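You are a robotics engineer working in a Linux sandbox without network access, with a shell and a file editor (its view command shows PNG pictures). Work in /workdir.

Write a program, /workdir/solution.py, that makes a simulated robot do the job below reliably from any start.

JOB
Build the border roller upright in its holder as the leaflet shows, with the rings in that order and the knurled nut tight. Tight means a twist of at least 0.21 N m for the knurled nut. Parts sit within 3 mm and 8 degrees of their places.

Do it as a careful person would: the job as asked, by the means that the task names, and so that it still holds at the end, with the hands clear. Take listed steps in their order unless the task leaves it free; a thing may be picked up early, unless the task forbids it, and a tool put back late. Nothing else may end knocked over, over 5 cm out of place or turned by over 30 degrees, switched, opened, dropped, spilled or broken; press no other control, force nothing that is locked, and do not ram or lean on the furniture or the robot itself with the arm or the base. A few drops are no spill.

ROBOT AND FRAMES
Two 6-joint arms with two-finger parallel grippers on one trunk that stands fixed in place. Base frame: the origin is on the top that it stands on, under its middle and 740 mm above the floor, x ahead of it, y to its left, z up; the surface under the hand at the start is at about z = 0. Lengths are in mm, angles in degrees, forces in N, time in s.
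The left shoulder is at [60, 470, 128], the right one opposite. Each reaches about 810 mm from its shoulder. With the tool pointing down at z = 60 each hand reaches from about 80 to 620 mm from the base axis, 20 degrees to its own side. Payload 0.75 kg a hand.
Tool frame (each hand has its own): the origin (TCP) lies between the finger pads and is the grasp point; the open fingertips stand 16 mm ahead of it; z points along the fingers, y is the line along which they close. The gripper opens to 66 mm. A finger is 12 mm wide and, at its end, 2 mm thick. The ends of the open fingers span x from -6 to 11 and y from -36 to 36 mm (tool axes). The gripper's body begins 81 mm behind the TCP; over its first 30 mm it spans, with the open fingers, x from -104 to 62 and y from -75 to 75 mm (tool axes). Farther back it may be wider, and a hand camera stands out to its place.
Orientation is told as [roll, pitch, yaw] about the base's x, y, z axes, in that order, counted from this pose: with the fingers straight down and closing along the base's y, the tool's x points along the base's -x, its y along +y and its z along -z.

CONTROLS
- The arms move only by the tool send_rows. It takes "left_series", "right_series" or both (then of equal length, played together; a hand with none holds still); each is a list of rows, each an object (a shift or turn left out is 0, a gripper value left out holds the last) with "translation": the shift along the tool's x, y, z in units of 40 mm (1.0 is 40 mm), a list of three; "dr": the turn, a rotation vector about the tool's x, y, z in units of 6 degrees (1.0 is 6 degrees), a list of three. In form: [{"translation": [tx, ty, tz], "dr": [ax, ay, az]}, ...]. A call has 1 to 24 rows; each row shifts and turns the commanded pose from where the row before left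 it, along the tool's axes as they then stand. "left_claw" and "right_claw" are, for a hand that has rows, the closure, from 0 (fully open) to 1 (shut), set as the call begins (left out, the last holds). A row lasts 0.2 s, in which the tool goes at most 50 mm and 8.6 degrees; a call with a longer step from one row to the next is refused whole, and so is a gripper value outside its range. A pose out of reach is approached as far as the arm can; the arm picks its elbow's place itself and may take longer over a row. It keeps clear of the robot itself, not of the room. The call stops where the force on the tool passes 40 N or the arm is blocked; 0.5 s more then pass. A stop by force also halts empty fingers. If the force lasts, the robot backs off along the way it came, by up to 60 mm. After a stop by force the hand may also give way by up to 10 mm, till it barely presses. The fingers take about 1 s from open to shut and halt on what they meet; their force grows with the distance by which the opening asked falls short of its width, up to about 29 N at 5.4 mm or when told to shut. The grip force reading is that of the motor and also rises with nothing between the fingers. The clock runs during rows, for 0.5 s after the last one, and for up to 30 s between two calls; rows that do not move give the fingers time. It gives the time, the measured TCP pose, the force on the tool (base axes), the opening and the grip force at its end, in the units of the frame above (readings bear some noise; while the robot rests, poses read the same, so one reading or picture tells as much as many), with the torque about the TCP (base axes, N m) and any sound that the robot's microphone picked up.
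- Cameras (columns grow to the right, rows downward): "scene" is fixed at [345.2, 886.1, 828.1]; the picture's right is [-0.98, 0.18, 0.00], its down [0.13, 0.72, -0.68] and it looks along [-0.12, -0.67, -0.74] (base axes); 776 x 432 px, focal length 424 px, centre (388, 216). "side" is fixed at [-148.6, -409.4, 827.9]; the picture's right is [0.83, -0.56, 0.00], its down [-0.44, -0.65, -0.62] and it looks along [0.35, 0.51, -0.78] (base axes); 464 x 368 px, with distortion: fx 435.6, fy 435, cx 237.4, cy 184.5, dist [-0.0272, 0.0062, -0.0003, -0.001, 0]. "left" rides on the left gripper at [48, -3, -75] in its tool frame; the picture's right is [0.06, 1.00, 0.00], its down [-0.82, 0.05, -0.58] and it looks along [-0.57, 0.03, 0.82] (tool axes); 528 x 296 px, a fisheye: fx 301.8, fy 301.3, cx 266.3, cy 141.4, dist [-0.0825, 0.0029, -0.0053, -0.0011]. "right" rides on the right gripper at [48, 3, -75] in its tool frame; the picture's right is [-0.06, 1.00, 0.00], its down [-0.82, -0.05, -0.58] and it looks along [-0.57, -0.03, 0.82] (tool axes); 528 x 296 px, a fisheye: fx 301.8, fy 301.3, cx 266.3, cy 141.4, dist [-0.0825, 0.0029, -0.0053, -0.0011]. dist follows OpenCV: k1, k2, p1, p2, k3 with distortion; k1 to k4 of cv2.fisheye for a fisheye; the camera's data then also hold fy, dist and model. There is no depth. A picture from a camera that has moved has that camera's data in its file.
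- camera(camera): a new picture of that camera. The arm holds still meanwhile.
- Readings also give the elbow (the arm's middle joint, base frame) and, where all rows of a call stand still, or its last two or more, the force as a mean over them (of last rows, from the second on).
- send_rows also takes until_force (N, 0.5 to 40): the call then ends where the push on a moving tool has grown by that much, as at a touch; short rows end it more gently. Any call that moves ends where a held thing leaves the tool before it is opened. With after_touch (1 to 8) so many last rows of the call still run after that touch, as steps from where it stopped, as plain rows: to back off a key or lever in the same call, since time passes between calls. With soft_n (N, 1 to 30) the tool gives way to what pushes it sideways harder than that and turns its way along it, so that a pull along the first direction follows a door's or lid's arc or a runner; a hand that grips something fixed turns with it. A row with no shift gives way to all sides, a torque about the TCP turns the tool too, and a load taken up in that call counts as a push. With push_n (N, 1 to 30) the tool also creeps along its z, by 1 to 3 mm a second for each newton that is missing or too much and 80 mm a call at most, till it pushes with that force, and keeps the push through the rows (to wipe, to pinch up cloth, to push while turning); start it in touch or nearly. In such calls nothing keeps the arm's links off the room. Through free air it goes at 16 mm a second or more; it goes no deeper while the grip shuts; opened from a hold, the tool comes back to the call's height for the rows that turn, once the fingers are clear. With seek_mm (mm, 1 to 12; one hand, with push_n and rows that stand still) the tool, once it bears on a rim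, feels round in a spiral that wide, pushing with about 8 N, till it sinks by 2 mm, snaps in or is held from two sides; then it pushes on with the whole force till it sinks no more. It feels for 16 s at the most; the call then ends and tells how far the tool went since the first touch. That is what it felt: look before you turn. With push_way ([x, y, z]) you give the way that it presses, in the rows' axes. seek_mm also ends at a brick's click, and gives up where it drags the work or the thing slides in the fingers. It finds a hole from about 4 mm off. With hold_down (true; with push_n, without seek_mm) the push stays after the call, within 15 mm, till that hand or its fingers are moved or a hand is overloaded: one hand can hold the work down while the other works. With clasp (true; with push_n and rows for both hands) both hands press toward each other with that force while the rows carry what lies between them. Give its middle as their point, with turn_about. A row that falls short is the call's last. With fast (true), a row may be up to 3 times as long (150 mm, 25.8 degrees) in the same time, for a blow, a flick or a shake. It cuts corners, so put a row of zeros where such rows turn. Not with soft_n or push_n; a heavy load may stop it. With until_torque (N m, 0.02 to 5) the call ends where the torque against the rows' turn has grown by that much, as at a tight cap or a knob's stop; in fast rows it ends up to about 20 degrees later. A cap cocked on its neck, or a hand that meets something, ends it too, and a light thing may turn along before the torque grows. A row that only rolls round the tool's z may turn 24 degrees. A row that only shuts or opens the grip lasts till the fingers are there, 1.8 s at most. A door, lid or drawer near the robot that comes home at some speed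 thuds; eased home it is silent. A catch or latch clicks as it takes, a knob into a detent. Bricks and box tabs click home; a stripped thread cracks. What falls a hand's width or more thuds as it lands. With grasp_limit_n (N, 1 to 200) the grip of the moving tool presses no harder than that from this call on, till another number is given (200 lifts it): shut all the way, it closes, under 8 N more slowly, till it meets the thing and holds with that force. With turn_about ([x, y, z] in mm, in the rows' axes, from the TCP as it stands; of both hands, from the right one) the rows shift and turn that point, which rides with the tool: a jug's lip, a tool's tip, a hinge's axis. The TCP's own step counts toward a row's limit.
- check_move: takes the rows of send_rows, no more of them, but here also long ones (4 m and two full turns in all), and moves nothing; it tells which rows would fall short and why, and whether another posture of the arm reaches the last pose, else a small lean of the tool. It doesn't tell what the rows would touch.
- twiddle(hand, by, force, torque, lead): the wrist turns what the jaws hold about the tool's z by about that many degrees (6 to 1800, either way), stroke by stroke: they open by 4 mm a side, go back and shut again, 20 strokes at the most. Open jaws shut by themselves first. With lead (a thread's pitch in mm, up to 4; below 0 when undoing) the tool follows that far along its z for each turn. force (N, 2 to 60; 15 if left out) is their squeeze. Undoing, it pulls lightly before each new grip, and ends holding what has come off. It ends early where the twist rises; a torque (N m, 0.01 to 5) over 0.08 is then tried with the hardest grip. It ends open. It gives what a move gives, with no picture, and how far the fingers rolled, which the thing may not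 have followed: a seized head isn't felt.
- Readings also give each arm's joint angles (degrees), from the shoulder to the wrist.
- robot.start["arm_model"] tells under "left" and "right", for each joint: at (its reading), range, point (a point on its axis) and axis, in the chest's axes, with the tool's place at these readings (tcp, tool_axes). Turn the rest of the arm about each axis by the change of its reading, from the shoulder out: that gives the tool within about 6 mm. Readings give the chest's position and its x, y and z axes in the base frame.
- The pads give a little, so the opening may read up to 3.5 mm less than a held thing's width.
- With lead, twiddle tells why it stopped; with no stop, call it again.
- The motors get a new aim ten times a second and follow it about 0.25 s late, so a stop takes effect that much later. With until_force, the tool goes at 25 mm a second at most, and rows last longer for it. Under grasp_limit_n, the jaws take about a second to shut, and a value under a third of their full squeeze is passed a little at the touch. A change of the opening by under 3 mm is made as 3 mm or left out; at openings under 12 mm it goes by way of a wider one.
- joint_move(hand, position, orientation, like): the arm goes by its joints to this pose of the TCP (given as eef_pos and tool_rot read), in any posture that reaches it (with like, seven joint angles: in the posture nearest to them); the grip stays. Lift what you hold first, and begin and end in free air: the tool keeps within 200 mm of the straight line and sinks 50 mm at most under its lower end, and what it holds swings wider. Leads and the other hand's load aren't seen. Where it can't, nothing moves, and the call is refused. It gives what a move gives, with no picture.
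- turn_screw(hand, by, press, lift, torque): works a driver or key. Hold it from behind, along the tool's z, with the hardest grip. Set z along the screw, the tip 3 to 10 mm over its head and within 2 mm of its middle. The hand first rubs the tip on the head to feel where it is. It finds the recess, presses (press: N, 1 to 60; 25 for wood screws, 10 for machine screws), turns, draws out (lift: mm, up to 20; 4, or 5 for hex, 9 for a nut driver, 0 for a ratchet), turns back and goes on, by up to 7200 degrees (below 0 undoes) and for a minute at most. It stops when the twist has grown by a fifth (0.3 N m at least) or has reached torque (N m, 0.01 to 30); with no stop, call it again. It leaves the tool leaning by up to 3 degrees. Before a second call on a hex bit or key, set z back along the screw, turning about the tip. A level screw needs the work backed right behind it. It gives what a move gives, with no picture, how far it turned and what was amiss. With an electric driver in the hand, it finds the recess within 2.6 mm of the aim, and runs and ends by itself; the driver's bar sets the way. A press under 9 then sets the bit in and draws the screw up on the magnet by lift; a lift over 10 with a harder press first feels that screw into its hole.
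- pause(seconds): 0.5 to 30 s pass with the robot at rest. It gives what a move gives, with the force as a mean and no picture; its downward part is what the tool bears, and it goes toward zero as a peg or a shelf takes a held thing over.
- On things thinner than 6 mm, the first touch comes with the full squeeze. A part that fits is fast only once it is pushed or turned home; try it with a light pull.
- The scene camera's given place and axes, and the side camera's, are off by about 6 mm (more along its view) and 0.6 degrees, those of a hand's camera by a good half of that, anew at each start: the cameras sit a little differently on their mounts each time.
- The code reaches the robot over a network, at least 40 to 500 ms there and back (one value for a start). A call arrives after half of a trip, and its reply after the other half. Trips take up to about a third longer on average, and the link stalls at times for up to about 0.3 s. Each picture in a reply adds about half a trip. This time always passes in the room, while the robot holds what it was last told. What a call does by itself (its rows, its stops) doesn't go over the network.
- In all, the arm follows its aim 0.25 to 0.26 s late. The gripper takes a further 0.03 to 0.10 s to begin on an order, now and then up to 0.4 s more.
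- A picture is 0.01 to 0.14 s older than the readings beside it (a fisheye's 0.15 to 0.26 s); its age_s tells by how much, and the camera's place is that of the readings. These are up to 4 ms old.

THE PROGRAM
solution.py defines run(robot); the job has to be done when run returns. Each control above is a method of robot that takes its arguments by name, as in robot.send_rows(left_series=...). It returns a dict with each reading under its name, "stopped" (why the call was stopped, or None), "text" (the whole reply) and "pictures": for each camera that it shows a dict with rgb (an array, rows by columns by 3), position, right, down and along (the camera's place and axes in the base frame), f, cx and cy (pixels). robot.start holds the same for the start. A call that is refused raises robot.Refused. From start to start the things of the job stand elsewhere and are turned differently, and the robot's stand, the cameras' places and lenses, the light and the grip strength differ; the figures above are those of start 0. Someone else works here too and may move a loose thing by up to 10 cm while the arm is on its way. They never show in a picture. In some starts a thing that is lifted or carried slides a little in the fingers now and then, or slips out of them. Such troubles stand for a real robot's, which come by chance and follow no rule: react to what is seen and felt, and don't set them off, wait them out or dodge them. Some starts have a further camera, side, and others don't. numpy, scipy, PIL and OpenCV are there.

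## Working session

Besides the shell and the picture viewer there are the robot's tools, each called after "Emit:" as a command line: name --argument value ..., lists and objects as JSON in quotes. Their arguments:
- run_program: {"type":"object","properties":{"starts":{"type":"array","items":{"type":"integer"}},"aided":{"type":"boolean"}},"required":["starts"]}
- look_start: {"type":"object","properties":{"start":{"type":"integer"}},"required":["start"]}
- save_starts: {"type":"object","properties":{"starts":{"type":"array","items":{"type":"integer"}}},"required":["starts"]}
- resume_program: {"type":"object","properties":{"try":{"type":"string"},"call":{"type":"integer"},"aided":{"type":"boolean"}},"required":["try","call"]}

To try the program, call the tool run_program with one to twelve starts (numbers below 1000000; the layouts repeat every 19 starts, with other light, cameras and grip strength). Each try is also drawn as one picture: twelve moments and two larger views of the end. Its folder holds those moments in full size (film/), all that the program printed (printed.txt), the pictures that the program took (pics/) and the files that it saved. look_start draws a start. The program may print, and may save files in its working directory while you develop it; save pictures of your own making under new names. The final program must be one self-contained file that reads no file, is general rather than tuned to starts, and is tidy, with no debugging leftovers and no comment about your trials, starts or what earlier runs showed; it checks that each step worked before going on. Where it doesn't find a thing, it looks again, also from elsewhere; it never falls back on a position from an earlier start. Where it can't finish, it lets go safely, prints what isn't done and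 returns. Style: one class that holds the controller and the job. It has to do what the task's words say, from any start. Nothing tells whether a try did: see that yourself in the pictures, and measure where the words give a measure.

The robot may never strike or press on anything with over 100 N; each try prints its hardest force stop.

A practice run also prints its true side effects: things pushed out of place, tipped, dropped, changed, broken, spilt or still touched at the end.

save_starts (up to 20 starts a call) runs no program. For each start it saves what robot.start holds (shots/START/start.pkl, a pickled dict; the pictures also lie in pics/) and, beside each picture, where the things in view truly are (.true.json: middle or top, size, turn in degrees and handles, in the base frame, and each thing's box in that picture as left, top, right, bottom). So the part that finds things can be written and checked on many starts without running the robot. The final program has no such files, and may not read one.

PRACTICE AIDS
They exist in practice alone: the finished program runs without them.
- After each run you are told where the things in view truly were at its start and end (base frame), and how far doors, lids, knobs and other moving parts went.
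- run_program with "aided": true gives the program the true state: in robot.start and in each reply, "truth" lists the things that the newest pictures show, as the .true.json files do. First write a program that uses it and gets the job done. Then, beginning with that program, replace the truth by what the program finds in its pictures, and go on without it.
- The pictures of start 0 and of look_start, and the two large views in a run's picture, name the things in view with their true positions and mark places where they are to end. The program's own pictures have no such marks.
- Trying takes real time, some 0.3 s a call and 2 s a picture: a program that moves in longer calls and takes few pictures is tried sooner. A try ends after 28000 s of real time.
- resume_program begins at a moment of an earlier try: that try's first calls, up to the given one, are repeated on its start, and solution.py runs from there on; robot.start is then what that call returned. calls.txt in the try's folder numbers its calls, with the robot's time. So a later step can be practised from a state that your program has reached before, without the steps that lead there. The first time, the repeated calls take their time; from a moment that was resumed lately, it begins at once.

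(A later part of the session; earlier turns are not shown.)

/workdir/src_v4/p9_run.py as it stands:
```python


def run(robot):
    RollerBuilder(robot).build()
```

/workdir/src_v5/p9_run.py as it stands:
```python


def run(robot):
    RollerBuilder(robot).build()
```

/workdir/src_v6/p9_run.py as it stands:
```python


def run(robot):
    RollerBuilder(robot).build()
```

```bash
cd /workdir; wc -l src/*.py; cat dev/build.py; cat src/p0*.py src/p1*.py
```

```text
  184 src/p0_geom.py
  191 src/p1_cam.py
  350 src/p2_shapes.py
  267 src/p3_motion.py
  188 src/p4_see.py
  138 src/p5_plan.py
  138 src/p6_hand.py
  256 src/p7_job.py
    4 src/p9_run.py
 1716 total
import sys,glob,os
# build.py [tail.py] : concatenates the pieces into solution.py
src='/workdir/src/'
parts=sorted(glob.glob(src+'p[0-8]*.py'))
txt=''.join(open(p).read() for p in parts)
open('/workdir/dev/core.py','w').write(txt)
if len(sys.argv)>1:
    txt+='\n\n'+open('/workdir/dev/log.py').read()+'\n\n'+''.join(open(a).read() for a in sys.argv[1:])
else: txt+=open(src+'p9_run.py').read()
open('/workdir/solution.py','w').write(txt)
compile(txt,'solution.py','exec');print(len(txt.split('\n')),'lines')
"""Builds the border roller on its spindle in the holder, as the leaflet shows.

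The hand cameras survey the table, and views of the holder calibrate both arms.
Every part is looked at again before it is gripped, measured in the fingers,
threaded on the spindle and checked there.  Lengths are in mm, angles in degrees.
"""
from contextlib import suppress
from itertools import product
from types import SimpleNamespace

import cv2
import numpy as np
from scipy.ndimage import maximum_filter
from scipy.optimize import least_squares
from scipy.spatial.transform import Rotation

UP = np.array([0.0, 0.0, 1.0])
DOWN = np.diag([-1.0, 1.0, -1.0])  # the tool's axes with the fingers straight down

# The arms.
UPPER_ARM, FOREARM, HAND, CRANK = 305.85, 300.0, 199.74, 11.227
JOINT_LOW = np.array([-170.0, -95.0, 21.0, -168.0, 14.0, -168.0])
JOINT_HIGH = np.array([170.0, 66.0, 163.0, 168.0, 121.0, 168.0])
JOINT_WEIGHTS = np.array([2, 2, 2, 1.5, 1.5, 0.6])
PARKED = np.array([0.0, -35.0, 105.0, 0.0, 105.0, 0.0])
SURVEY = np.array([
    [-10, 0, 70, 0, 100, 160], [30, -15, 85, 0, 100, 160], [30, -15, 85, 0, 115, 45],
    [50, 15, 55, 0, 115, 0], [50, 0, 70, 0, 115, -45], [50, 0, 70, 0, 100, -160],
    [30, -15, 85, 0, 100, -160], [40, 0, 70, 0, 115, 0], [0, -15, 85, 0, 115, 45]], float)
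FULL_OPENING = 66.0
HOVER = 6.0  # the gap under a load while it is lined up
RING_GRIP = 8.0  # newtons; the rubber rings squash under more
RELAY_COST = 5.0
SEEN = 0.45  # the least share of a thing's outline that a picture has to bear out
TIGHT = 0.21  # N m that the nut has to bear
STROKE = 155.0  # how far the wrist turns either way while it works the nut
PAD = np.array([2.0, 0.0, 12.0])  # the point between the fingertips that a grip centres on

# Balls (x, y, z, radius) that fill a finger, from its pad outward, and the gripper's body.
FINGER_BALLS = np.array([
    [1, 2, 12, 4], [5, 2, 12, 4], [2, 4, 2, 8], [-6, 8, -12, 9], [8, 8, -12, 9], [-12, 13, -28, 12],
    [12, 13, -28, 12], [-14, 18, -46, 16], [14, 18, -46, 16], [-7, 18, -64, 15], [7, 18, -64, 15]], float)
BODY_BALLS = np.array(
    [[x, y, -93, 14] for x in (-8, 8) for y in range(-66, 67, 22)]
    + [[52, 0, -82, 14], [32, 0, -87, 10], [-50, 0, -122, 15], [-12, 0, -115, 34], [-12, 0, -155, 38]]
    + [[x, y, -116, 25] for x in (-102, -78) for y in (-8, 8)], float)


def turn(axis, angle):
    """Rotation matrices about the x, y or z axis (0, 1, 2), for any array of angles."""
    angle = np.radians(angle)
    i, j = (axis + 1) % 3, (axis + 2) % 3
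    out = np.zeros(np.shape(angle) + (3, 3))
    out[..., axis, axis] = 1
    out[..., i, i] = out[..., j, j] = np.cos(angle)
    out[..., j, i] = np.sin(angle)
    out[..., i, j] = -np.sin(angle)
    return out


def from_vector(vector):
    return Rotation.from_rotvec(vector, degrees=True).as_matrix()


def to_vector(axes):
    return Rotation.from_matrix(axes).as_rotvec(degrees=True)


def apply(axes, vector):
    return np.einsum("...ij,...j->...i", axes, vector)


def norm(vector):
    return np.linalg.norm(vector, axis=-1)


def unit(vector):
    return vector / (norm(vector)[..., None] + 1e-12)


def heading(vector):
    return np.degrees(np.arctan2(vector[..., 1], vector[..., 0]))


def wrap(angle, period=360.0):
    return (angle + period / 2) % period - period / 2


def lean(axis):
    """The angle between a unit vector and the vertical."""
    return np.degrees(np.arccos(np.clip(np.abs(axis[..., 2]), 0, 1)))


def without(things, *dropped):
    return [thing for thing in things if not any(thing is other for other in dropped)]


def forward(side, joints):
    """The TCP (from the shoulder), the tool's axes and the elbow for these joint angles."""
    swing, shoulder, elbow, roll, pitch, spin = np.moveaxis(joints, -1, 0)
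    plane = turn(2, side * swing)
    forearm = plane @ turn(1, shoulder + elbow)
    axes = forearm @ turn(2, side * roll) @ turn(1, pitch) @ turn(2, side * spin)
    bend = UPPER_ARM * (plane @ turn(1, shoulder + CRANK))[..., 2]
    return bend + FOREARM * forearm[..., 2] + HAND * axes[..., 2], axes, bend


def inverse(side, tcp, axes):
    """Joint angles for a TCP given from the shoulder; the arm is stretched where it is too far."""
    wrist = tcp - HAND * axes[..., 2]
    span = norm(wrist)
    rise = np.degrees(np.arccos(wrist[..., 2] / span))
    spread = (UPPER_ARM ** 2 - FOREARM ** 2) / span
    upper = rise - np.degrees(np.arccos(np.clip((span + spread) / (2 * UPPER_ARM), -1, 1)))
    lower = rise + np.degrees(np.arccos(np.clip((span - spread) / (2 * FOREARM), -1, 1)))
    local = turn(1, -lower) @ turn(2, -heading(wrist)) @ axes
    return np.stack([
        side * heading(wrist), upper - CRANK, lower - upper + CRANK, side * heading(local[..., 2]),
        np.degrees(np.arccos(np.clip(local[..., 2, 2], -1, 1))),
        side * np.degrees(np.arctan2(local[..., 2, 1], -local[..., 2, 0]))], -1)


def within_limits(joints):
    return ((joints >= JOINT_LOW) & (joints <= JOINT_HIGH)).all(-1)


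def cramp(joints):
    """How near the joints are to their limits: 0 well clear of them, and 1 for each that is at one."""
    edge = np.minimum(joints - JOINT_LOW, JOINT_HIGH - joints)
    return (np.maximum(1 - edge / [8, 8, 22, 15, 12, 15], 0) ** 2).sum(-1)


def typical_lag(joints):
    """How far each joint rests from its command, after moving down (row 0) or up (row 1) its range."""
    level = np.sin(np.radians(joints[1] + joints[2]))
    reach = (UPPER_ARM * np.sin(np.radians(joints[1] + CRANK)) + FOREARM * level) / 400
    sag = np.array([0, reach - 0.13, 0.46 * level, 0, 0, 0])
    return sag + np.outer([1, -1], [0.15, 0.62 * reach + 0.06, 0.33, 0.13, 0.15, 0.12])


def eased(length, step):
    """Fractions of a way that starts and ends gently, in strides of at most `step`."""
    count = int(np.ceil(length / step)) + 2
    strides = np.minimum(np.minimum(np.arange(count), np.arange(count)[::-1]) + 1, 3)
    return np.cumsum(strides) / strides.sum()


def rows_between(tcp, axes, goal, goal_axes):
    """Rows of send_rows that lead straight from one commanded pose to the next."""
    twist = to_vector(axes.T @ goal_axes)
    if norm(goal - tcp) + norm(twist[:2]) < 1e-4:
        count = int(abs(twist[2]) // 23) + 1
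        return [{"dr": [0.0, 0.0, twist[2] / count / 6]}] * count
    count = int(max(norm(goal - tcp) // 48, norm(twist) // 8.3)) + 1
    return [{"translation": ((axes @ from_vector(twist * i / count)).T @ (goal - tcp) / count / 40).tolist(),
             "dr": (twist / count / 6).tolist()} for i in range(count)]


def distance_to(things, points):
    return np.min([solid(points) for thing in things for solid in thing.solids], axis=0)


def post(place, radius, top):
    """Distance function of an upright cylinder that stands on the table."""
    def distance(points):
        out, over = norm(points[..., :2] - place[:2]) - radius, points[..., 2] - top
        return np.where((out > 0) & (over > 0), np.hypot(out, over), np.maximum(out, over))
    return distance


def rod(start, end, radius):
    """Distance function of a rod with round ends."""
    def distance(points):
        along = np.clip((points - start) @ (end - start) / norm(end - start) ** 2, 0, 1)
        return norm(points - start - along[..., None] * (end - start)) - radius
    return distance


def slab(middle, axes, half):
    """Distance function of a box."""
    def distance(points):
        out = np.abs((points - middle) @ axes) - half
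        return norm(np.maximum(out, 0)) + np.minimum(out.max(-1), 0)
    return distance


# ------------------------------------------------------------------ pictures

LENS_PLACE = np.array([48.0, 3.0, -74.5])  # on the right hand; the left one is its mirror image
# Expected errors of six joint readings, the shoulder's place, and the camera's place and turn on its mount.
FIT_SPREAD = np.array([1.5, 1.5, 1.5, 2.5, 2.5, 2.5, 4, 4, 4, 3, 3, 5, 0.4, 0.4, 0.4])
WORK_AREA = np.array([[-80.0, -620.0], [700.0, 720.0]])
SEARCH_PLACES = np.array([[x, y, 0.0] for x in (190, 430) for y in (-560, -330, -110, 110, 330, 560)])
UNKNOWN_TOP = 170.0  # the height of the tallest thing that may stand where nothing has been seen yet


def bend_angle(lens, angle):
    square = angle * angle
    k1, k2, k3, k4 = lens["dist"]
    return 1 + square * (k1 + square * (k2 + square * (k3 + square * k4)))


def to_pixels(lens, points):
    """Pixels of points given in a fisheye camera's axes."""
    out = np.maximum(np.hypot(points[..., 0], points[..., 1]), 1e-9)
    angle = np.minimum(np.arctan2(out, points[..., 2]), 1.35)
    scale = angle * bend_angle(lens, angle) / out
    return points[..., :2] * scale[..., None] * [lens["f"], lens["fy"]] + [lens["cx"], lens["cy"]]


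def pixel_rays(lens, pixels):
    flat = (pixels - [lens["cx"], lens["cy"]]) / [lens["f"], lens["fy"]]
    angle = norm(flat)
    for _ in range(10):
        angle = norm(flat) / bend_angle(lens, angle)
    return np.concatenate([unit(flat) * np.sin(angle)[..., None], np.cos(angle)[..., None]], -1)


def camera_pose(arm, read, fit):
    """The true place and axes of a hand camera; `fit` holds the errors that FIT_SPREAD lists."""
    tcp, axes, _ = forward(arm.side, read + fit[:6])
    place = LENS_PLACE * [1, arm.side, 1] + arm.mount @ fit[9:12]
    return arm.shoulder + fit[6:9] + tcp + axes @ place, axes @ arm.mount @ from_vector(fit[12:])


def eye(view):
    return camera_pose(view.arm, view.read, view.arm.fit)


def project(view, points):
    place, axes = eye(view)
    return to_pixels(view.arm.lens, (points - place) @ axes)


def sample(image, pixels):
    """The image at an array of pixels with two or more axes; zero outside it."""
    grid = pixels.reshape(-1, pixels.shape[-2], 2).astype(np.float32)
    out = cv2.remap(image, grid, None, cv2.INTER_LINEAR)
    return out.reshape(pixels.shape[:-1] + image.shape[2:])


def plane(area, height, step):
    """A grid of points on a level plane; its first axis runs along x and its second along y."""
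    x, y = np.meshgrid(*(np.arange(low, high, step) for low, high in area.T), indexing="ij")
    return np.stack([x, y, np.full_like(x, height)], -1)


def around(place, reach):
    return place[:2] + np.array([[-reach], [reach]])


def from_above(view, grid):
    """The picture laid onto a grid of points, and where it is not hidden by the fingers."""
    pixels = project(view, grid)
    return sample(view.image, pixels), sample(view.clear, pixels) > 0.99


def correlate(field, kernel):
    return cv2.filter2D(field.astype(np.float32), -1, kernel.astype(np.float32), borderType=cv2.BORDER_CONSTANT)


def like_table(colours):
    """Which colours, given as shares of the table's, could be the bare table's."""
    level = colours.mean(-1)
    return (level > 0.7) & (level < 1.25) & (np.ptp(colours, axis=-1) < 0.13 * level)


def edge_field(views, grid):
    """Edges that the views agree on in a plane, as complex numbers at twice the angle of their normal."""
    total, weights = np.zeros(grid.shape[:2], complex), np.zeros(grid.shape[:2])
    colours = np.zeros(grid.shape)
    for view in views:
        image, seen = from_above(view, grid)
        slope = cv2.Sobel(image, -1, 0, 1) / 8 + 1j * cv2.Sobel(image, -1, 1, 0) / 8
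        edge = (slope * slope).sum(-1)
        offset = eye(view)[0] - grid
        weight = cv2.erode(seen.astype(np.uint8), np.ones((3, 3))) * offset[..., 2] / norm(offset) ** 3 * 1e6
        total += weight * edge / (np.abs(edge) + 0.04 ** 2)
        colours += weight[..., None] * image
        weights += weight
    return total / (weights + 0.3), colours / (weights[..., None] + 1e-6), weights


def match_outline(field, points, tangents, step):
    """How well an edge field bears out an outline that is laid on each of its cells, up to 1."""
    half = int(np.abs(points[:, :2]).max() / step) + 4
    kernel = np.zeros((2 * half + 1, 2 * half + 1), complex)
    cells = np.round(points[:, :2] / step).astype(int) + half
    np.add.at(kernel, tuple(cells.T), -(tangents[:, 0] + 1j * tangents[:, 1]) ** 2 / len(points))
    return correlate(field.real, kernel.real) + correlate(field.imag, kernel.imag)


def peaks(score, floor, apart, most):
    """Cells of the highest local maxima of a score."""
    cells = np.argwhere((score == maximum_filter(score, apart)) & (score > floor))
    return sorted(map(tuple, cells), key=lambda cell: -score[cell])[:most]


def find_edges(view, thing, reach):
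    """Searches the picture across a thing's expected outline, by `reach` pixels either way."""
    place, axes = eye(view)
    points, tangents = thing.outline((place - thing.place) @ thing.axes)
    seen = (points @ thing.axes.T + thing.place - place) @ axes
    pixels = to_pixels(view.arm.lens, seen)
    along = unit(to_pixels(view.arm.lens, seen + 0.1 * tangents @ thing.axes.T @ axes) - pixels)
    across = along[:, ::-1] * [-1, 1]
    offsets = np.arange(-reach - 1.5, reach + 1.6, 0.5)
    probes = pixels[:, None] + offsets[:, None] * across[:, None]
    shown = (sample(view.clear, probes[:, len(offsets) // 2 + np.array([-3, 0, 3])]) > 0.99).all(1)
    profile = sum(sample(view.image, probes + shift * along[:, None]) for shift in (-1.5, 0, 1.5)) / 3
    slope = norm(profile[:, 3:] - profile[:, :-3])
    offsets = (offsets[3:] + offsets[:-3]) / 2
    crest = np.where((slope[:, 1:-1] >= slope[:, 2:]) & (slope[:, 1:-1] >= slope[:, :-2]), slope[:, 1:-1], 0)
    best = np.argmax(np.sqrt(crest) * np.exp(-0.5 * (offsets[1:-1] / reach) ** 2), 1)
    before, top, after = (slope[np.arange(len(best)), best + shift] for shift in range(3))
    offset = offsets[best + 1] + 0.25 * np.clip((after - before) / np.maximum(2 * top - before - after, 1e-6), -2, 2)
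    found = shown & (crest.max(1) > 0) & (top > view.grain)
    return SimpleNamespace(
        view=view, thing=thing, points=points[found], across=across[found], offset=offset[found],
        pixels=(pixels + offset[:, None] * across)[found], shown=int(shown.sum()), total=len(points))


def adjust(marks, things, freedom, softness, arms=()):
    """Moves the things, and calibrates the arms, till the outlines lie on the edges that were marked.

    `freedom` is the expected error of each thing along and about its own x, y and z, through its middle.
    """
    marks = [mark for mark in marks if len(mark.points)]
    free = np.flatnonzero(freedom)
    starts = [(thing.place, thing.axes) for thing in things]
    fixed = [eye(mark.view) for mark in marks]

    def misses(values):
        for i, arm in enumerate(arms):
            arm.fit = values[15 * i:15 * i + 15] * FIT_SPREAD
        for thing, (place, axes), share in zip(things, starts, values[15 * len(arms):].reshape(len(things), -1)):
            change = np.zeros(6)
            change[free] = share * np.asarray(freedom)[free]
            thing.axes = axes @ from_vector(change[3:])
            thing.place = place + axes @ change[:3] + (axes - thing.axes)[:, 2] * thing.height / 2
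        out = []
        for mark, (place, axes) in zip(marks, [eye(mark.view) for mark in marks] if arms else fixed):
            seen = (mark.points @ mark.thing.axes.T + mark.thing.place - place) @ axes
            miss = ((to_pixels(mark.view.arm.lens, seen) - mark.pixels) * mark.across).sum(1) / softness
            out.append(np.sign(miss) * np.sqrt(np.log1p(miss * miss)) * softness)
        return np.concatenate(out + [values])

    first = np.concatenate([arm.fit / FIT_SPREAD for arm in arms] + [np.zeros(len(free) * len(things))])
    misses(least_squares(misses, first, max_nfev=15, ftol=1e-4).x)


def snap(thing, views, freedom, reaches=(5, 3, 2)):
    """Fits a thing to its edges in the views; gives the share of its visible outline that they bear out."""
    for reach in reaches:
        adjust([find_edges(view, thing, reach) for view in views], [thing], freedom, reach / 4)
    return support(thing, views)


def snap_near(thing, views, freedom, slides):
    """Like `snap`, but from one slide along the thing's own axes after another, till one fits well."""
    place, axes, fits = thing.place, thing.axes, []
    for slide in slides:
        thing.place, thing.axes = place + axes @ slide, axes
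        fits.append((snap(thing, views, freedom, (8, 4, 2.5)) - 0.01 * norm(slide), thing.place, thing.axes))
        if fits[-1][0] > 0.8:
            break
    score, thing.place, thing.axes = max(fits, key=lambda fit: fit[0])
    return score


def support(thing, views, least=0.4):
    marks = [find_edges(view, thing, 3) for view in views]
    marks = [mark for mark in marks if mark.shown > least * mark.total]
    near = [np.abs(mark.offset) < max(1.2, 150 / norm(eye(mark.view)[0] - thing.place)) for mark in marks]
    return sum(hits.sum() for hits in near) / max(sum(mark.shown for mark in marks), 1)
```

```bash
cd /workdir; sed -n '/^\[35[0-9]/,/^\[45[0-9]/p' runs/029_start65/notes.txt | cut -c1-220 | head -90; echo ......; sed -n '/^\[45[0-9]/,/^\[66[0-9]/p' runs/029_start68/notes.txt | cut -c1-220 | head -120
```

```text
[350|66]    lower 1 z 152.39 [ 0.  -0.6  0.4] F [-2.7  4.5  1. ]
[350|66]   lowest_reach 102.00
[352|66]   lower 2 z 120.39 [ 0.6  0.2 -1.6] F [ 0.4 -1.1  4.7]
[358|67]    height_over_stack 0.97 views 1 
[358|67]   check_stack True
[358|67]  thread True
[358|67] ===== spacer
[358|67]  plan [543.  347.9   0. ] 3.83 0.4s left lean 10.00 relay None
[362|68]   confirm True 1.00 [2. 1. 0.] 
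[364|68]   settle 0 [ 0.1 -0.   0.7]
[365|68]   lower 1 z 17.47 [-2.5  0.8 -3. ] F [-5.6  0.8  3.2]
[370|69]   measure_held True 1.00 36.20 moved [-0.5 -0.8  4.5] tilt [  34.4   -0.2 -176. ] 
[370|69]  pick True
[374|70]    measure_held True 1.00 36.20 moved [-1.5  0.3  3.8] tilt [-0.2 -2.   0.6] 
[376|70]     !! send_rows stopped in row 7 (left hand): the held thing left the tool; the commanded pose is now the measured one heard: thud / stopped in row 7 (left hand): the held thing left the tool; the commanded pos
[377|70]    travel FAILED left [ 58.2  37.4  37.5   2.5 105.9  10.9] [ 53.8  47.6  22.3  15.  110.6  90.6]
[379|70]    settle 2 [-0.   0.3  1.3]
[379|70]   hover False [ 53.8  47.1  22.9  15.1 110.3  90.5]
[408|78]    height_over_stack None views 8 
[421|82]    search [333.9   2.2 174.2] (end disc,nut,green ring,spacer)
[421|82]   check_stack False
[421|82]  thread False
[421|82]  plan [283.9 107.5   0. ] 3.17 0.4s left lean 0.00 relay None
[424|83]   confirm True 1.00 [0.1 0.2 0. ] 
[426|83]   settle 0 [-0.5 -1.   1.6]
[427|83]   lower 1 z 17.50 [-0.2 -0.   0.8] F [ 0.8 -1.9  5. ]
[432|84]   measure_held True 1.00 36.60 moved [-0.1  0.5  0.6] tilt [ -0.2   0.8 -89.2] 
[432|84]  pick True
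[436|85]    measure_held True 1.00 36.20 moved [-0.1 -0.1  0.3] tilt [ 0.2  0.2 13.1] 
[443|85]    settle 6 [ 0.5 -1.3 -1. ]
[443|85]   hover True [ 59.7  46.8  23.6  -0.8 109.2  73.6]
[445|85]    lower 2 z 176.81 [-0.3  0.1 -0.2] F [ 15.3 -24.4   7.2]
[447|85]    lower 2 z 162.81 [ 0.6  0.5 -1. ] F [ 14.2 -21.6   6.4]
[449|85]    lower 2 z 152.81 [ 1.3  0.9 -0.9] F [ 13.9 -23.5   4.7]
[449|85]   lowest_reach 118.00
[452|85]   lower 3 z 136.81 [1.2 1.  0.6] F [ 13.2 -18.5   4.4]
......
[452|82]   lower 2 z 14.19 [-1.8 -1.6  2.1] F [-1.6 -1.4 14.6]
[456|82]  set_down True
[456|82]  plan [190.   0.   0.] 3.16 0.9s left lean 0.00 relay None
[460|83]   confirm True 0.95 [-1.1 -1.7  0. ] 
[466|83]   settle 4 [ 0.1 -0.7 -0.9]
[467|83]   lower 1 z 17.50 [ 0.7 -0.6 -0.4] F [ 0.4 -1.5  3.3]
[470|83]   !! send_rows stopped in row 7 (left hand): the held thing left the tool; the commanded pose is now the measured one stopped in row 7 (left hand): the held thing left the tool; the commanded pose is now the mea
[472|84]   measure_held False 0.00 0.00
[472|84]  pick False
[489|88]   search [189.5  -8.9  40.2] (nut)
[489|88]  empty_hand None
[489|88]  plan [188.4   0.3   0. ] 3.16 0.9s left lean 0.00 relay None
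[494|89]   confirm True 1.00 [ 0.4 -0.6  0. ] 
[496|89]   settle 0 [-0.8 -0.4  0.5]
[498|89]   lower 2 z 17.50 [-1.5 -0.9  0.3] F [0.4 1.6 2.1]
[501|89]   !! send_rows stopped in row 7 (left hand): the held thing left the tool; the commanded pose is now the measured one stopped in row 7 (left hand): the held thing left the tool; the commanded pose is now the mea
[503|90]   measure_held False 0.00 0.00
[503|90]  pick False
[521|94]   search [189.7  -3.2  34.6] (nut)
[521|94]  empty_hand None
[521|94]  plan [188.5  -3.2   0. ] 3.16 0.9s left lean 0.00 relay None
[525|95]   confirm True 1.00 [ 0.3 -0.4  0. ] 
[528|95]   settle 1 [-0.3  0.5  0.1]
[529|95]   lower 1 z 17.50 [ 0.1 -0.1  0.7] F [-0.8  1.6  3. ]
[532|95]   !! send_rows stopped in row 7 (left hand): the held thing left the tool; the commanded pose is now the measured one stopped in row 7 (left hand): the held thing left the tool; the commanded pose is now the mea
[534|96]   measure_held False 0.00 0.00
[534|96]  pick False
[551|100]   search [189.3  -6.   31.3] (nut)
[551|100]  empty_hand None
[567|104]  search [ 190. -110.    0.] (nut)
[582|108]  search [190. 110.   0.] (nut)
[597|112]  search [ 430. -110.    0.] (nut)
[612|116]  search [430. 110.   0.] (nut)
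[627|120]  search [ 190. -330.    0.] (nut)
[644|124]  search [190. 330.   0.] (nut)
[659|128]  search [ 430. -330.    0.] (nut)
[672|132]  search [430. 330.   0.] (nut)
[687|136]  search [ 190. -560.    0.] (nut)
[702|140]  search [190. 560.   0.] (nut)
[716|144]  search [ 430. -560.    0.] (nut)
[731|148]  search [430. 560.   0.] (nut)
[731|148]  plan [186.9  -3.    0. ] 3.16 0.9s left lean 0.00 relay None
[736|149]   confirm True 1.00 [ 0.8 -0.2  0. ] 
[742|149]   settle 4 [ 0.1  0.1 -0.1]
[743|149]   lower 1 z 17.50 [-1.3 -0.5 -0.6] F [-1.7  5.4  5.2]
[748|150]   measure_held True 0.85 30.40 moved [ 0.1  3.8 -0.9] tilt [ 0.9 -0.1 79.4] 
[748|150]  pick True
[752|151]      locate_stud [-0.8 -0.2  0. ]
[752|151]     measure_held True 0.96 30.40 moved [-0.3 -0.1  0.4] tilt [-0.2  0.6  0. ] 
[757|151]     settle 4 [ 0.2 -0.3 -1.2]
[757|151]    hover True [ 69.6  -2.6 100.5  -0.6  82.6 130.3]
[767|151]    creep 10 1.22 [-0.3  0.4  1.2] F [ 2.6 -4.1 11.1]
[769|152]     locate_stud [-0.2 -0.2  0. ]
[769|152]    measure_held True 0.96 30.40 moved [-0.3 -0.   0.4] tilt [-0.1 -0.3 -0. ] 
[769|152]   start_nut True [ 0.1  0.7 -6.1]
[777|152]    stroke (0.02,False)
[780|152]     settle 1 [-0.4  0.4 -0.6]
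[781|152]    regrip True [ -1.    0.3 174. ] 30.70 33.30
[790|152]    stroke (0.02,False)
[795|152]     settle 3 [ 0.2 -1.2 -0.7]
[796|152]    regrip True [ -0.9  -1.6 172.2] 30.70 33.20
[805|152]    stroke (0.01,False)
[808|152]     settle 1 [-0.1 -0.4 -1.2]
[809|152]    regrip True [ -1.   -0.8 174.4] 31.00 32.60
[818|152]    stroke (0.04,False)
[820|152]     settle 0 [ 0.3 -0.7  0.7]
[821|152]    regrip True [ -1.   -1.6 175.4] 30.40 32.40
[830|152]    stroke (0.03,False)
[832|152]     settle 0 [ 0.9 -0.9  0.3]
[833|152]    regrip True [ -0.3  -1.3 174.8] 30.40 32.80
[842|152]    stroke (0.05,False)
[844|152]     settle 0 [ 0.2 -0.1 -0.6]
[845|152]    regrip True [ -1.1  -0.6 173.9] 30.70 33.30
[854|152]    stroke (0.06,False)
[857|152]     settle 1 [ 0.4  0.6 -0.3]
[858|152]    regrip True [ -0.8  -0.  174.7] 30.70 33.40
[865|152]     twist 5 0.15 j6 75 z 174.4 30.70
[870|152]     twist 5 0.09 j6 65 z 174.3 30.70
[875|152]     twist 5 0.22 j6 55 z 174.3 30.70
[880|152]     twist 5 0.29 j6 46 z 174.6 30.40
[885|152]     twist 5 0.27 j6 36 z 174.5 30.40
[890|152]     twist 5 0.32 j6 26 z 174.5 30.40
[895|152]     twist 5 0.37 j6 16 z 174.5 30.40
[895|152]    stroke (0.33,False)
[895|152]   tighten (7,0.33)
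[902|153]    height_over_stack 0.38 views 1 
[902|153]   check_stack True
[902|153]  screw_on True
[903|153] real 1684.76 cpu 70.03
```

```bash
cd /workdir; cat src/p2*.py
```

```text
# ------------------------------------------------------------------ the things of the job

PLATE, PLATE_TOP, PLATE_ROUNDING = (45.1, 55.1), 9.0, 4.1
BOSS, BOSS_TOP, SOCKET_MOUTH = 22.2, 34.4, 9.25
LEAFLET_HALF, LEAFLET_SLANT = 210.0, 30.0
BLOCK, BLOCK_TOP, BOTTLE_TOP = 35.0, 32.0, 120.0


def circle(radius, height, count, middle=(0, 0)):
    """Points, tangents and outward normals of a level circle."""
    out = turn(2, np.arange(count) * 360 / count)
    return out[..., 0] * radius + [*middle, height], out[..., 1], out[..., 0]


def rectangle(half_x, half_y, height, count, part=0.85):
    """Points, tangents and outward normals of the middle part of a level rectangle's sides."""
    sides = np.repeat(turn(2, np.arange(4) * 90), count, 0)
    run = np.tile(np.linspace(-part, part, count), 4)[:, None]
    return (sides[..., 0] + run * sides[..., 1]) * [half_x, half_y, 0] + height * UP, sides[..., 1], sides[..., 0]


def joined(*pieces):
    """Points and tangents of several pieces of outline, each with a mask of what is visible."""
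    return (np.vstack([piece[0][shown] for piece, shown in pieces]),
            np.vstack([piece[1][shown] for piece, shown in pieces]))


def holder_outline(viewer):
    def beside_boss(points):
        heights = np.linspace(0, 1, 6)[:, None] * (BOSS_TOP - points[:, 2]) / (viewer[2] - points[:, 2])
        return np.abs((points + heights[..., None] * (viewer - points))[..., :2]).max(-1).min(0) > BOSS + 3

    points, tangents, normals = rectangle(PLATE[0] - PLATE_ROUNDING, PLATE[1] - PLATE_ROUNDING, 0, 14, 0.9)
    points[:, 2] = np.where(((viewer - points) * normals).sum(1) > 0, PLATE_ROUNDING, PLATE_TOP - PLATE_ROUNDING)
    rim = unit(np.cross(tangents, viewer - points))
    points = points + rim * PLATE_ROUNDING * np.sign((rim * normals).sum(1))[:, None]
    pieces = [((points, tangents), beside_boss(points)), (rectangle(BOSS, BOSS, BOSS_TOP, 10), slice(None)),
              (rectangle(SOCKET_MOUTH, SOCKET_MOUTH, BOSS_TOP, 4, 0.7), slice(None))]
    for middle in product((-32, 32), (-42, 42)):
        washer = circle(7.3, 9.3, 10, middle)
        facing = ((viewer - washer[0]) * washer[2]).sum(1) > -0.3 * viewer[2]
        pieces.append((washer, beside_boss(washer[0]) & facing))
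    return joined(*pieces)


def new_holder(place, axes):
    def distance(points):
        return np.minimum(slab(holder.place, holder.axes, np.array([*PLATE, PLATE_TOP + 5]))(points),
                          slab(holder.place, holder.axes, np.array([BOSS, BOSS, BOSS_TOP]))(points))

    holder = SimpleNamespace(place=place, axes=axes, outline=holder_outline, height=BOSS_TOP, solids=[distance])
    return holder


def spot_holder(view, area, yaws):
    """The best place and yaw in one picture for the holder's dark plate on the bare table, with a score."""
    step = 3.0
    grid = plane(area, 6.0, step)
    image, seen = from_above(view, grid)
    level = image.mean(-1)
    dark = seen & (level > 0.25) & (level < 0.8) & (image[..., 2] > 1.12 * image[..., 0]) & (np.ptp(image, axis=-1) < 0.42)
    bare = seen & like_table(image)
    best = (0.0, None, None)
    for yaw in yaws:
        local = plane(np.array([[-90, -90], [91, 91]]), 0, step) @ turn(2, yaw)
        out = (np.abs(local[..., :2]) - PLATE).max(-1)
        inside, outside = (out > -16) & (out < 0), (out > 0) & (out < 14)
        score = correlate(dark, inside / inside.sum()) * correlate(bare, outside / outside.sum())
        if score.max() > best[0]:
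            best = (score.max(), grid[np.unravel_index(score.argmax(), score.shape)] * [1, 1, 0], yaw)
    return best


# Radius of the top face, thickness and width in the fingers.
SIZES = {"end disc": (25.2, 10.0, 51.0), "spacer": (18.85, 10.0, 38.0), "nut": (15.4, 12.0, 31.0),
         "blue ring": (24.0, 16.0, 50.0), "red ring": (24.0, 16.0, 50.0),
         "yellow ring": (24.0, 16.0, 50.0), "green ring": (24.0, 16.0, 50.0)}
LEAFLET_ORDER = ("end disc", "blue ring", "spacer", "red ring", "spacer", "yellow ring", "spacer", "green ring",
                 "end disc")
# Heights along the spindle, from the end of its foot.
COLLAR_LOW, COLLAR_HIGH, BAR_TOP, TAPER_TOP, STUD_TOP = 24.0, 30.0, 139.0, 145.0, 157.0
BAR, COLLAR, STUD = 7.0, 15.0, 3.8
SEAT = 10.0  # the height of the foot's end in the holder
# Freedoms of a fit (see `adjust`).
FLAT, UPRIGHT, ON_EDGE, ANY_WAY = (10, 10, 0, 0, 0, 0), (10, 10, 0, 0, 0, 15), (1, 10, 10, 15, 0, 0), (10,) * 6
CALIBRATING, IN_HAND, STACKED = (30, 30, 0, 0, 0, 10), (3, 1, 1.5, 0.4, 1.2, 0.3), (0.7, 0.7, 5, 0, 0, 0)
SLIDES_ON_TABLE = [(0, 0, 0), (4, 0, 0), (-4, 0, 0), (0, 4, 0), (0, -4, 0)]
SLIDES_IN_HAND = [(0, 0, 0), (4, 0, 0), (-4, 0, 0), (0, 0, -4), (9, 0, 0), (-9, 0, 0), (0, 0, -9), (0, 0, 9), (0, 0, -18)]


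def new_part(name, place, axes):
    """A ring, spacer, end disc or nut; its place is the middle of its lower face."""
    radius, height, width = SIZES[name]

    def outline(viewer):
        near, far = (circle(radius, level, 40) for level in sorted((0, height), key=lambda level: abs(viewer[2] - level)))
        if name != "spacer":
            return near[:2]
        facing = ((viewer - far[0]) * far[2]).sum(1) > 0.03 * abs(viewer[2] - height)
        return joined((near, ~facing), (far, facing))

    part = SimpleNamespace(name=name, place=place, axes=axes, outline=outline, height=height, width=width)
    part.balls = np.c_[circle(width / 2 - 9, height / 2, 8)[0], np.full(8, 9.0)]
    part.solids = [lambda points: post(np.zeros(2), width / 2, height)((points - part.place) @ part.axes)]
    return part


def upright_lines(feet, low, high, count):
    """Points and tangents of lines along z that rise from the given points of the xy plane."""
    heights = np.tile(np.linspace(low, high, count), len(feet))
    return np.c_[np.repeat(feet, count, 0), heights], np.tile(UP, (len(heights), 1))


def spindle_outline(viewer):
    def beside_bar(points):
        share = np.linspace(0, 1, 12)[:, None, None] * 30 / norm(viewer - points)[:, None]
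        path = points + share * (viewer - points)
        return (np.abs(path[..., :2]).max(-1) > BAR + 0.5).all(0)

    corners = np.array([[1, 1], [-1, 1], [-1, -1], [1, -1]]) * BAR
    toward = unit(viewer[:2])
    sideways = np.array([-toward[1], toward[0]])
    bearing = (corners - viewer[:2]) @ sideways / ((viewer[:2] - corners) @ toward)
    facing = np.abs(viewer[:2]) > BAR + 0.15 * norm(viewer[:2])
    shown = {np.argmin(bearing), np.argmax(bearing)} | ({np.argmax(corners @ toward)} if facing.all() else set())
    bar = upright_lines(corners[sorted(shown)], COLLAR_HIGH + 8, BAR_TOP - 3, 18)
    stud = upright_lines(np.outer([-STUD, STUD], sideways), TAPER_TOP + 2, STUD_TOP - 2, 3)
    collar = circle(COLLAR - 0.7, COLLAR_HIGH if viewer[2] > COLLAR_HIGH else COLLAR_LOW, 32)
    tip = circle(STUD - 0.5, STUD_TOP, 10)
    ends = [rectangle(BAR, BAR, height, 6, 0.7) for height in (COLLAR_HIGH, BAR_TOP)]
    foot = upright_lines(corners[sorted(shown)], 3, COLLAR_LOW - 8, 4)
    side_on = viewer[2] < 0.6 * norm(viewer[:2])
    ends += [rectangle(BAR, BAR, 0, 6, 0.7)] * int(side_on)
    return joined((bar, slice(None)), (stud, slice(None)), (collar, beside_bar(collar[0])), (foot, slice(side_on * 99)),
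                  (tip, (tip[2][:, :2] @ toward) * np.sign(viewer[2] - STUD_TOP) < -0.5),
                  *((end, end[2][:, :2] @ toward > 0.6) for end in ends))


def new_spindle(place, axes):
    """The spindle; its place is the end of its foot."""
    def distance(points):
        local = (points - spindle.place) @ spindle.axes
        return np.minimum(rod(4 * UP, (STUD_TOP - 9) * UP, 9.5)(local), norm(local - COLLAR_LOW * UP) - COLLAR)

    balls = np.array([[0, 0, height, 9.5] for height in np.linspace(9, STUD_TOP - 9, 11)] + [[0, 0, COLLAR_LOW + 3, COLLAR]])
    spindle = SimpleNamespace(name="spindle", place=place, axes=axes, outline=spindle_outline, height=STUD_TOP,
                              width=2 * BAR, balls=balls, solids=[distance])
    return spindle


def face_colour(part, views):
    """The median colour of a part's top face, from those pictures that show it."""
    radius = SIZES[part.name][0]
    points = circle(max(radius - 6, 0.5 * radius + 6.3) if part.name != "nut" else 10, part.height, 24)[0]
    found = [from_above(view, (points @ part.axes.T + part.place)[None]) for view in views]
    colours = [colour for image, seen in found for colour in image[seen]]
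    return np.median(colours, axis=0) if len(colours) > 8 else np.ones(3)


def names_for(colour):
    """The parts that may have this colour."""
    red, green, blue = colour
    if green > 1.13 * max(red, blue):
        return {"green ring"}
    if blue > 1.45 * red:
        return {"blue ring"}
    if blue < 0.76 * green and red > 0.9 * green:
        return {"yellow ring", "nut"}
    if red > 1.4 * max(green, blue):
        return {"red ring"}
    return {name for name, fits in (("spacer", green < 0.78), ("end disc", green > 0.45), ("nut", green > 1.1)) if fits}


def read_hole(part, views):
    """Turns a part's axes to its square hole; gives how plainly that shows."""
    local = plane(around(np.zeros(2), 14), part.height - 0.5, 0.5)
    field = edge_field(views, local @ part.axes.T + part.place)[0][norm(local[..., :2]) < 13]
    moment = (field * field).mean()
    part.axes = part.axes @ turn(2, np.angle(moment, deg=True) / 4)
    return abs(moment)


def in_sight(place, views, most=6):
    """The nearest pictures in which a place is not hidden by the fingers."""
    showing = [view for view in views if sample(view.clear, project(view, place[None, None]))[0, 0] > 0.99]
    return sorted(showing, key=lambda view: norm(eye(view)[0] - place))[:most]


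def spot_parts(views, area, floor=0.0):
    """The rings, spacers, end discs and the nut that lie flat on the table or a higher floor, the surest first."""
    step = 2.0
    found = []
    for height, kinds in ((11, ("end disc", "spacer", "nut")), (16, ("blue ring",))):
        grid = plane(area, floor + height, step)
        field = edge_field(views, grid)[0]
        for kind in kinds:
            score = match_outline(field, *circle(SIZES[kind][0], 0, 120)[:2], step)
            for cell in peaks(score, 0.25, 11, 14):
                part = new_part(kind, grid[cell] - height * UP, np.eye(3))
                showing = in_sight(part.place, views)
                names = [name for name in names_for(face_colour(part, showing)) if SIZES[name] == SIZES[kind]]
                if names:
                    part = new_part(names[0], part.place, part.axes)
                    part.score = snap(part, showing, FLAT, (4, 2.5)) + score[cell]
                    holed = kind == "nut" or read_hole(part, showing) > 0.022
                    if part.score > (1.15 if holed else 1.55):
                        found.append(part)
    found.sort(key=lambda part: -part.score)
    return [part for i, part in enumerate(found) if all(norm(part.place - other.place) > 28 for other in found[:i])]


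def spot_on_edge(views, area, taken):
    """The parts that stand on their edges, clear of the things in `taken`, with their top faces toward the robot."""
    step = 2.0
    grid = plane(area, 20, step)
    images, seen = (np.array(column) for column in zip(*(from_above(view, grid) for view in views)))
    filled = (~seen | (norm(images - 1) > 0.3)).all(0) & (seen.sum(0) > 2) & (distance_to(taken, grid) > 6)
    count, labels = cv2.connectedComponents(filled.astype(np.uint8))
    found = []
    for blob in (labels == label for label in range(1, count)):
        if 150 < blob.sum() * step ** 2 < 3000:
            middle, fits = grid[blob].mean(0) * [1, 1, 0], []
            showing = in_sight(middle + 20 * UP, views)
            for name, yaw in product(names_for(np.median(images[seen & blob], axis=0)), range(-90, 90, 15)):
                part = new_part(name, middle, turn(2, heading(-middle) + yaw) @ turn(1, 90))
                part.place = middle + part.width / 2 * UP - part.height / 2 * part.axes[:, 2]
                fits.append((snap(part, showing, ON_EDGE), part))
            score, part = max(fits, key=lambda fit: fit[0], default=(0, None))
            if score > 0.79:
                read_hole(part, showing)
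                found.append(part)
    return found


def fit_spindle(place, axes, views, freedom):
    """The spindle fitted from a rough pose, in whichever turn about its length suits the pictures best."""
    tries = [new_spindle(place, axes @ turn(2, roll)) for roll in (0, 22, 45, 68)]
    for spindle in tries:
        spindle.score = snap(spindle, views, freedom, (5, 3, 2))
    return max(tries, key=lambda spindle: spindle.score)


def standing_spindles(views, area, taken):
    """Fits of a spindle that stands on the bare table, clear of the things in `taken`, found by its collar."""
    step = 2.0
    grid = plane(area, COLLAR_HIGH - 1, step)
    field, colours, weights = edge_field(views, grid)
    apart = distance_to(taken, grid * [1, 1, 0])
    halo = np.abs(norm(plane(around(np.zeros(2), 50), 0, step)) - 35) < 12
    strange = correlate((weights > 0) & (apart > 12) & ~like_table(colours), halo / halo.sum())
    score = match_outline(field, *circle(COLLAR - 0.5, 0, 80)[:2], step) * (apart > 4) * (strange < 0.15)
    return [fit_spindle(grid[cell] * [1, 1, 0], np.eye(3), in_sight(grid[cell] + 50 * UP, views), UPRIGHT)
            for cell in peaks(score, 0.15, 11, 4)]


def lying_spindles(views, area, taken):
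    """Fits of a spindle that lies on the table or across something low, found by the two edges of its bar."""
    step, yaws = 2.0, turn(2, np.arange(0, 180, 3))
    points, tangents, _ = (part[np.r_[50:100, 150:200]] for part in rectangle(50, BAR, 0, 50, 1))
    found = []
    for height in (14, 22, 32):
        grid = plane(area, height, step)
        field = edge_field(views, grid)[0]
        clear = distance_to(taken, grid) > 2
        scores = np.array([match_outline(field, points @ axes.T, tangents @ axes.T, step) for axes in yaws]) * clear
        for cell, way in product(peaks(scores.max(0), 0.3, 41, 3), (90, -90)):
            axes = yaws[scores[:, cell[0], cell[1]].argmax()] @ turn(1, way)
            showing = in_sight(grid[cell], views, 8)
            spindle = new_spindle(grid[cell] - BAR * UP - 80 * axes[:, 2], axes)
            snap(spindle, showing, (10, 10, 0, 10, 10, 10), (4, 2.5))
            slid = [new_spindle(spindle.place + slide * spindle.axes[:, 2], spindle.axes) for slide in range(-40, 41, 4)]
            spindle = max(slid, key=lambda spindle: support(spindle, showing))
            spindle.score = snap(spindle, showing, ANY_WAY, (4, 2.5))
            found.append(spindle)
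    return found


def spot_spindle(views, area, taken):
    """A list of the spindle where the pictures show it best, or an empty one."""
    def believable(spindle):
        axis = spindle.place + spindle.balls[:, :3] @ spindle.axes.T
        return spindle.score > 0.62 and min(distance_to(taken, axis).min(), axis[:, 2].min()) > 3.5

    found = list(filter(believable, standing_spindles(views, area, taken)))
    if all(spindle.score < 0.75 for spindle in found):
        found += filter(believable, lying_spindles(views, area, taken))
    return sorted(found, key=lambda spindle: spindle.score)[-1:]


def best_match(field, grid, outline, yaws, weight=None):
    """The score, place and axes at which a level outline suits an edge field best."""
    best = (-1.0, None, None)
    for axes in turn(2, np.array(yaws)):
        score = match_outline(field, outline[0] @ axes.T, outline[1] @ axes.T, grid[1, 0, 0] - grid[0, 0, 0])
        score = score * weight(axes) if weight else score
        if score.max() > best[0]:
            best = (score.max(), grid[np.unravel_index(score.argmax(), score.shape)] * [1, 1, 0], axes)
    return best


def spot_leaflet(views):
    """The leaflet's slanted stand, found by its lower edge with the pale paper behind it; None if it does not show."""
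    step = 4.0
    grid = plane(WORK_AREA, 3, step)
    field, colours, _ = edge_field(views, grid)
    paper = np.clip((colours.min(-1) - 1.05) * 8, 0, 1)
    local = plane(around(np.zeros(2), 250), 0, step)

    def paper_behind(axes):
        depth, run = np.moveaxis((local @ axes)[..., :2], -1, 0)
        band = (depth > 0) & (depth < 24) & (np.abs(run) < LEAFLET_HALF)
        return correlate(paper, band / band.sum())

    edge = np.outer(np.linspace(-LEAFLET_HALF, LEAFLET_HALF, 200), [0, 1, 0]), np.tile([0.0, 1.0, 0.0], (200, 1))
    score, place, axes = best_match(field, grid, edge, np.arange(-45, 45, 1.5), paper_behind)
    if score < 0.12:
        return None
    slanted = axes @ turn(1, LEAFLET_SLANT)
    return SimpleNamespace(place=place, axes=slanted, solids=[
        slab(place + slanted @ [60, 0, 150], slanted, np.array([64, LEAFLET_HALF + 6, 156])),
        slab(place + axes @ [120, 0, 20], axes, np.array([90, LEAFLET_HALF + 6, 20]))])


def spot_clutter(views, known):
    """The wooden block, and whatever else that is large and pale or coloured, taken as tall as a bottle."""
    step = 3.0
    grid = plane(WORK_AREA, BLOCK_TOP, step)
    field, colours, _ = edge_field(views, grid)
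    wooden = colours[..., 0] > 1.3 * colours[..., 2]
    share = correlate(wooden, np.full((17, 17), 1 / 289))
    score, place, axes = best_match(field, grid, rectangle(BLOCK, BLOCK, 0, 30), range(0, 90, 5), lambda _: share)
    solids = [slab(place, axes, np.array([BLOCK + 1, BLOCK + 1, BLOCK_TOP - 2]))] if score > 0.25 else []
    apart = np.min([solid(grid * [1, 1, 0]) for solid in solids + [s for thing in known for s in thing.solids]], axis=0)
    level = colours.mean(-1)
    coloured = (np.ptp(colours, axis=-1) > 0.2 * level) & (colours.max(-1) > 0.5)
    strange = (coloured | (level > 1.27)) & (apart > 25)
    for operation, size in ((cv2.MORPH_OPEN, 2), (cv2.MORPH_CLOSE, 13), (cv2.MORPH_OPEN, 9)):
        strange = cv2.morphologyEx(strange.astype(np.uint8), operation, np.ones((size, size)))
    _, labels, boxes, _ = cv2.connectedComponentsWithStats(strange)
    large = (labels > 0) & (boxes[:, 2:4].max(1) * step > 78)[labels]
    large[:-14] |= (large & coloured)[14:]  # a bottle's coloured shoulder shows behind its foot
    gap = cv2.distanceTransform((~large).astype(np.uint8), cv2.DIST_L2, 5) * step - 12

    def distance(points):
        cells = np.clip(np.round((points[..., :2] - WORK_AREA[0]) / step).astype(int), 0, np.array(gap.shape) - 1)
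        return np.hypot(np.clip(gap[cells[..., 0], cells[..., 1]], 0, 999), np.maximum(points[..., 2] - BOTTLE_TOP, 0))

    return SimpleNamespace(solids=solids + [distance])
```

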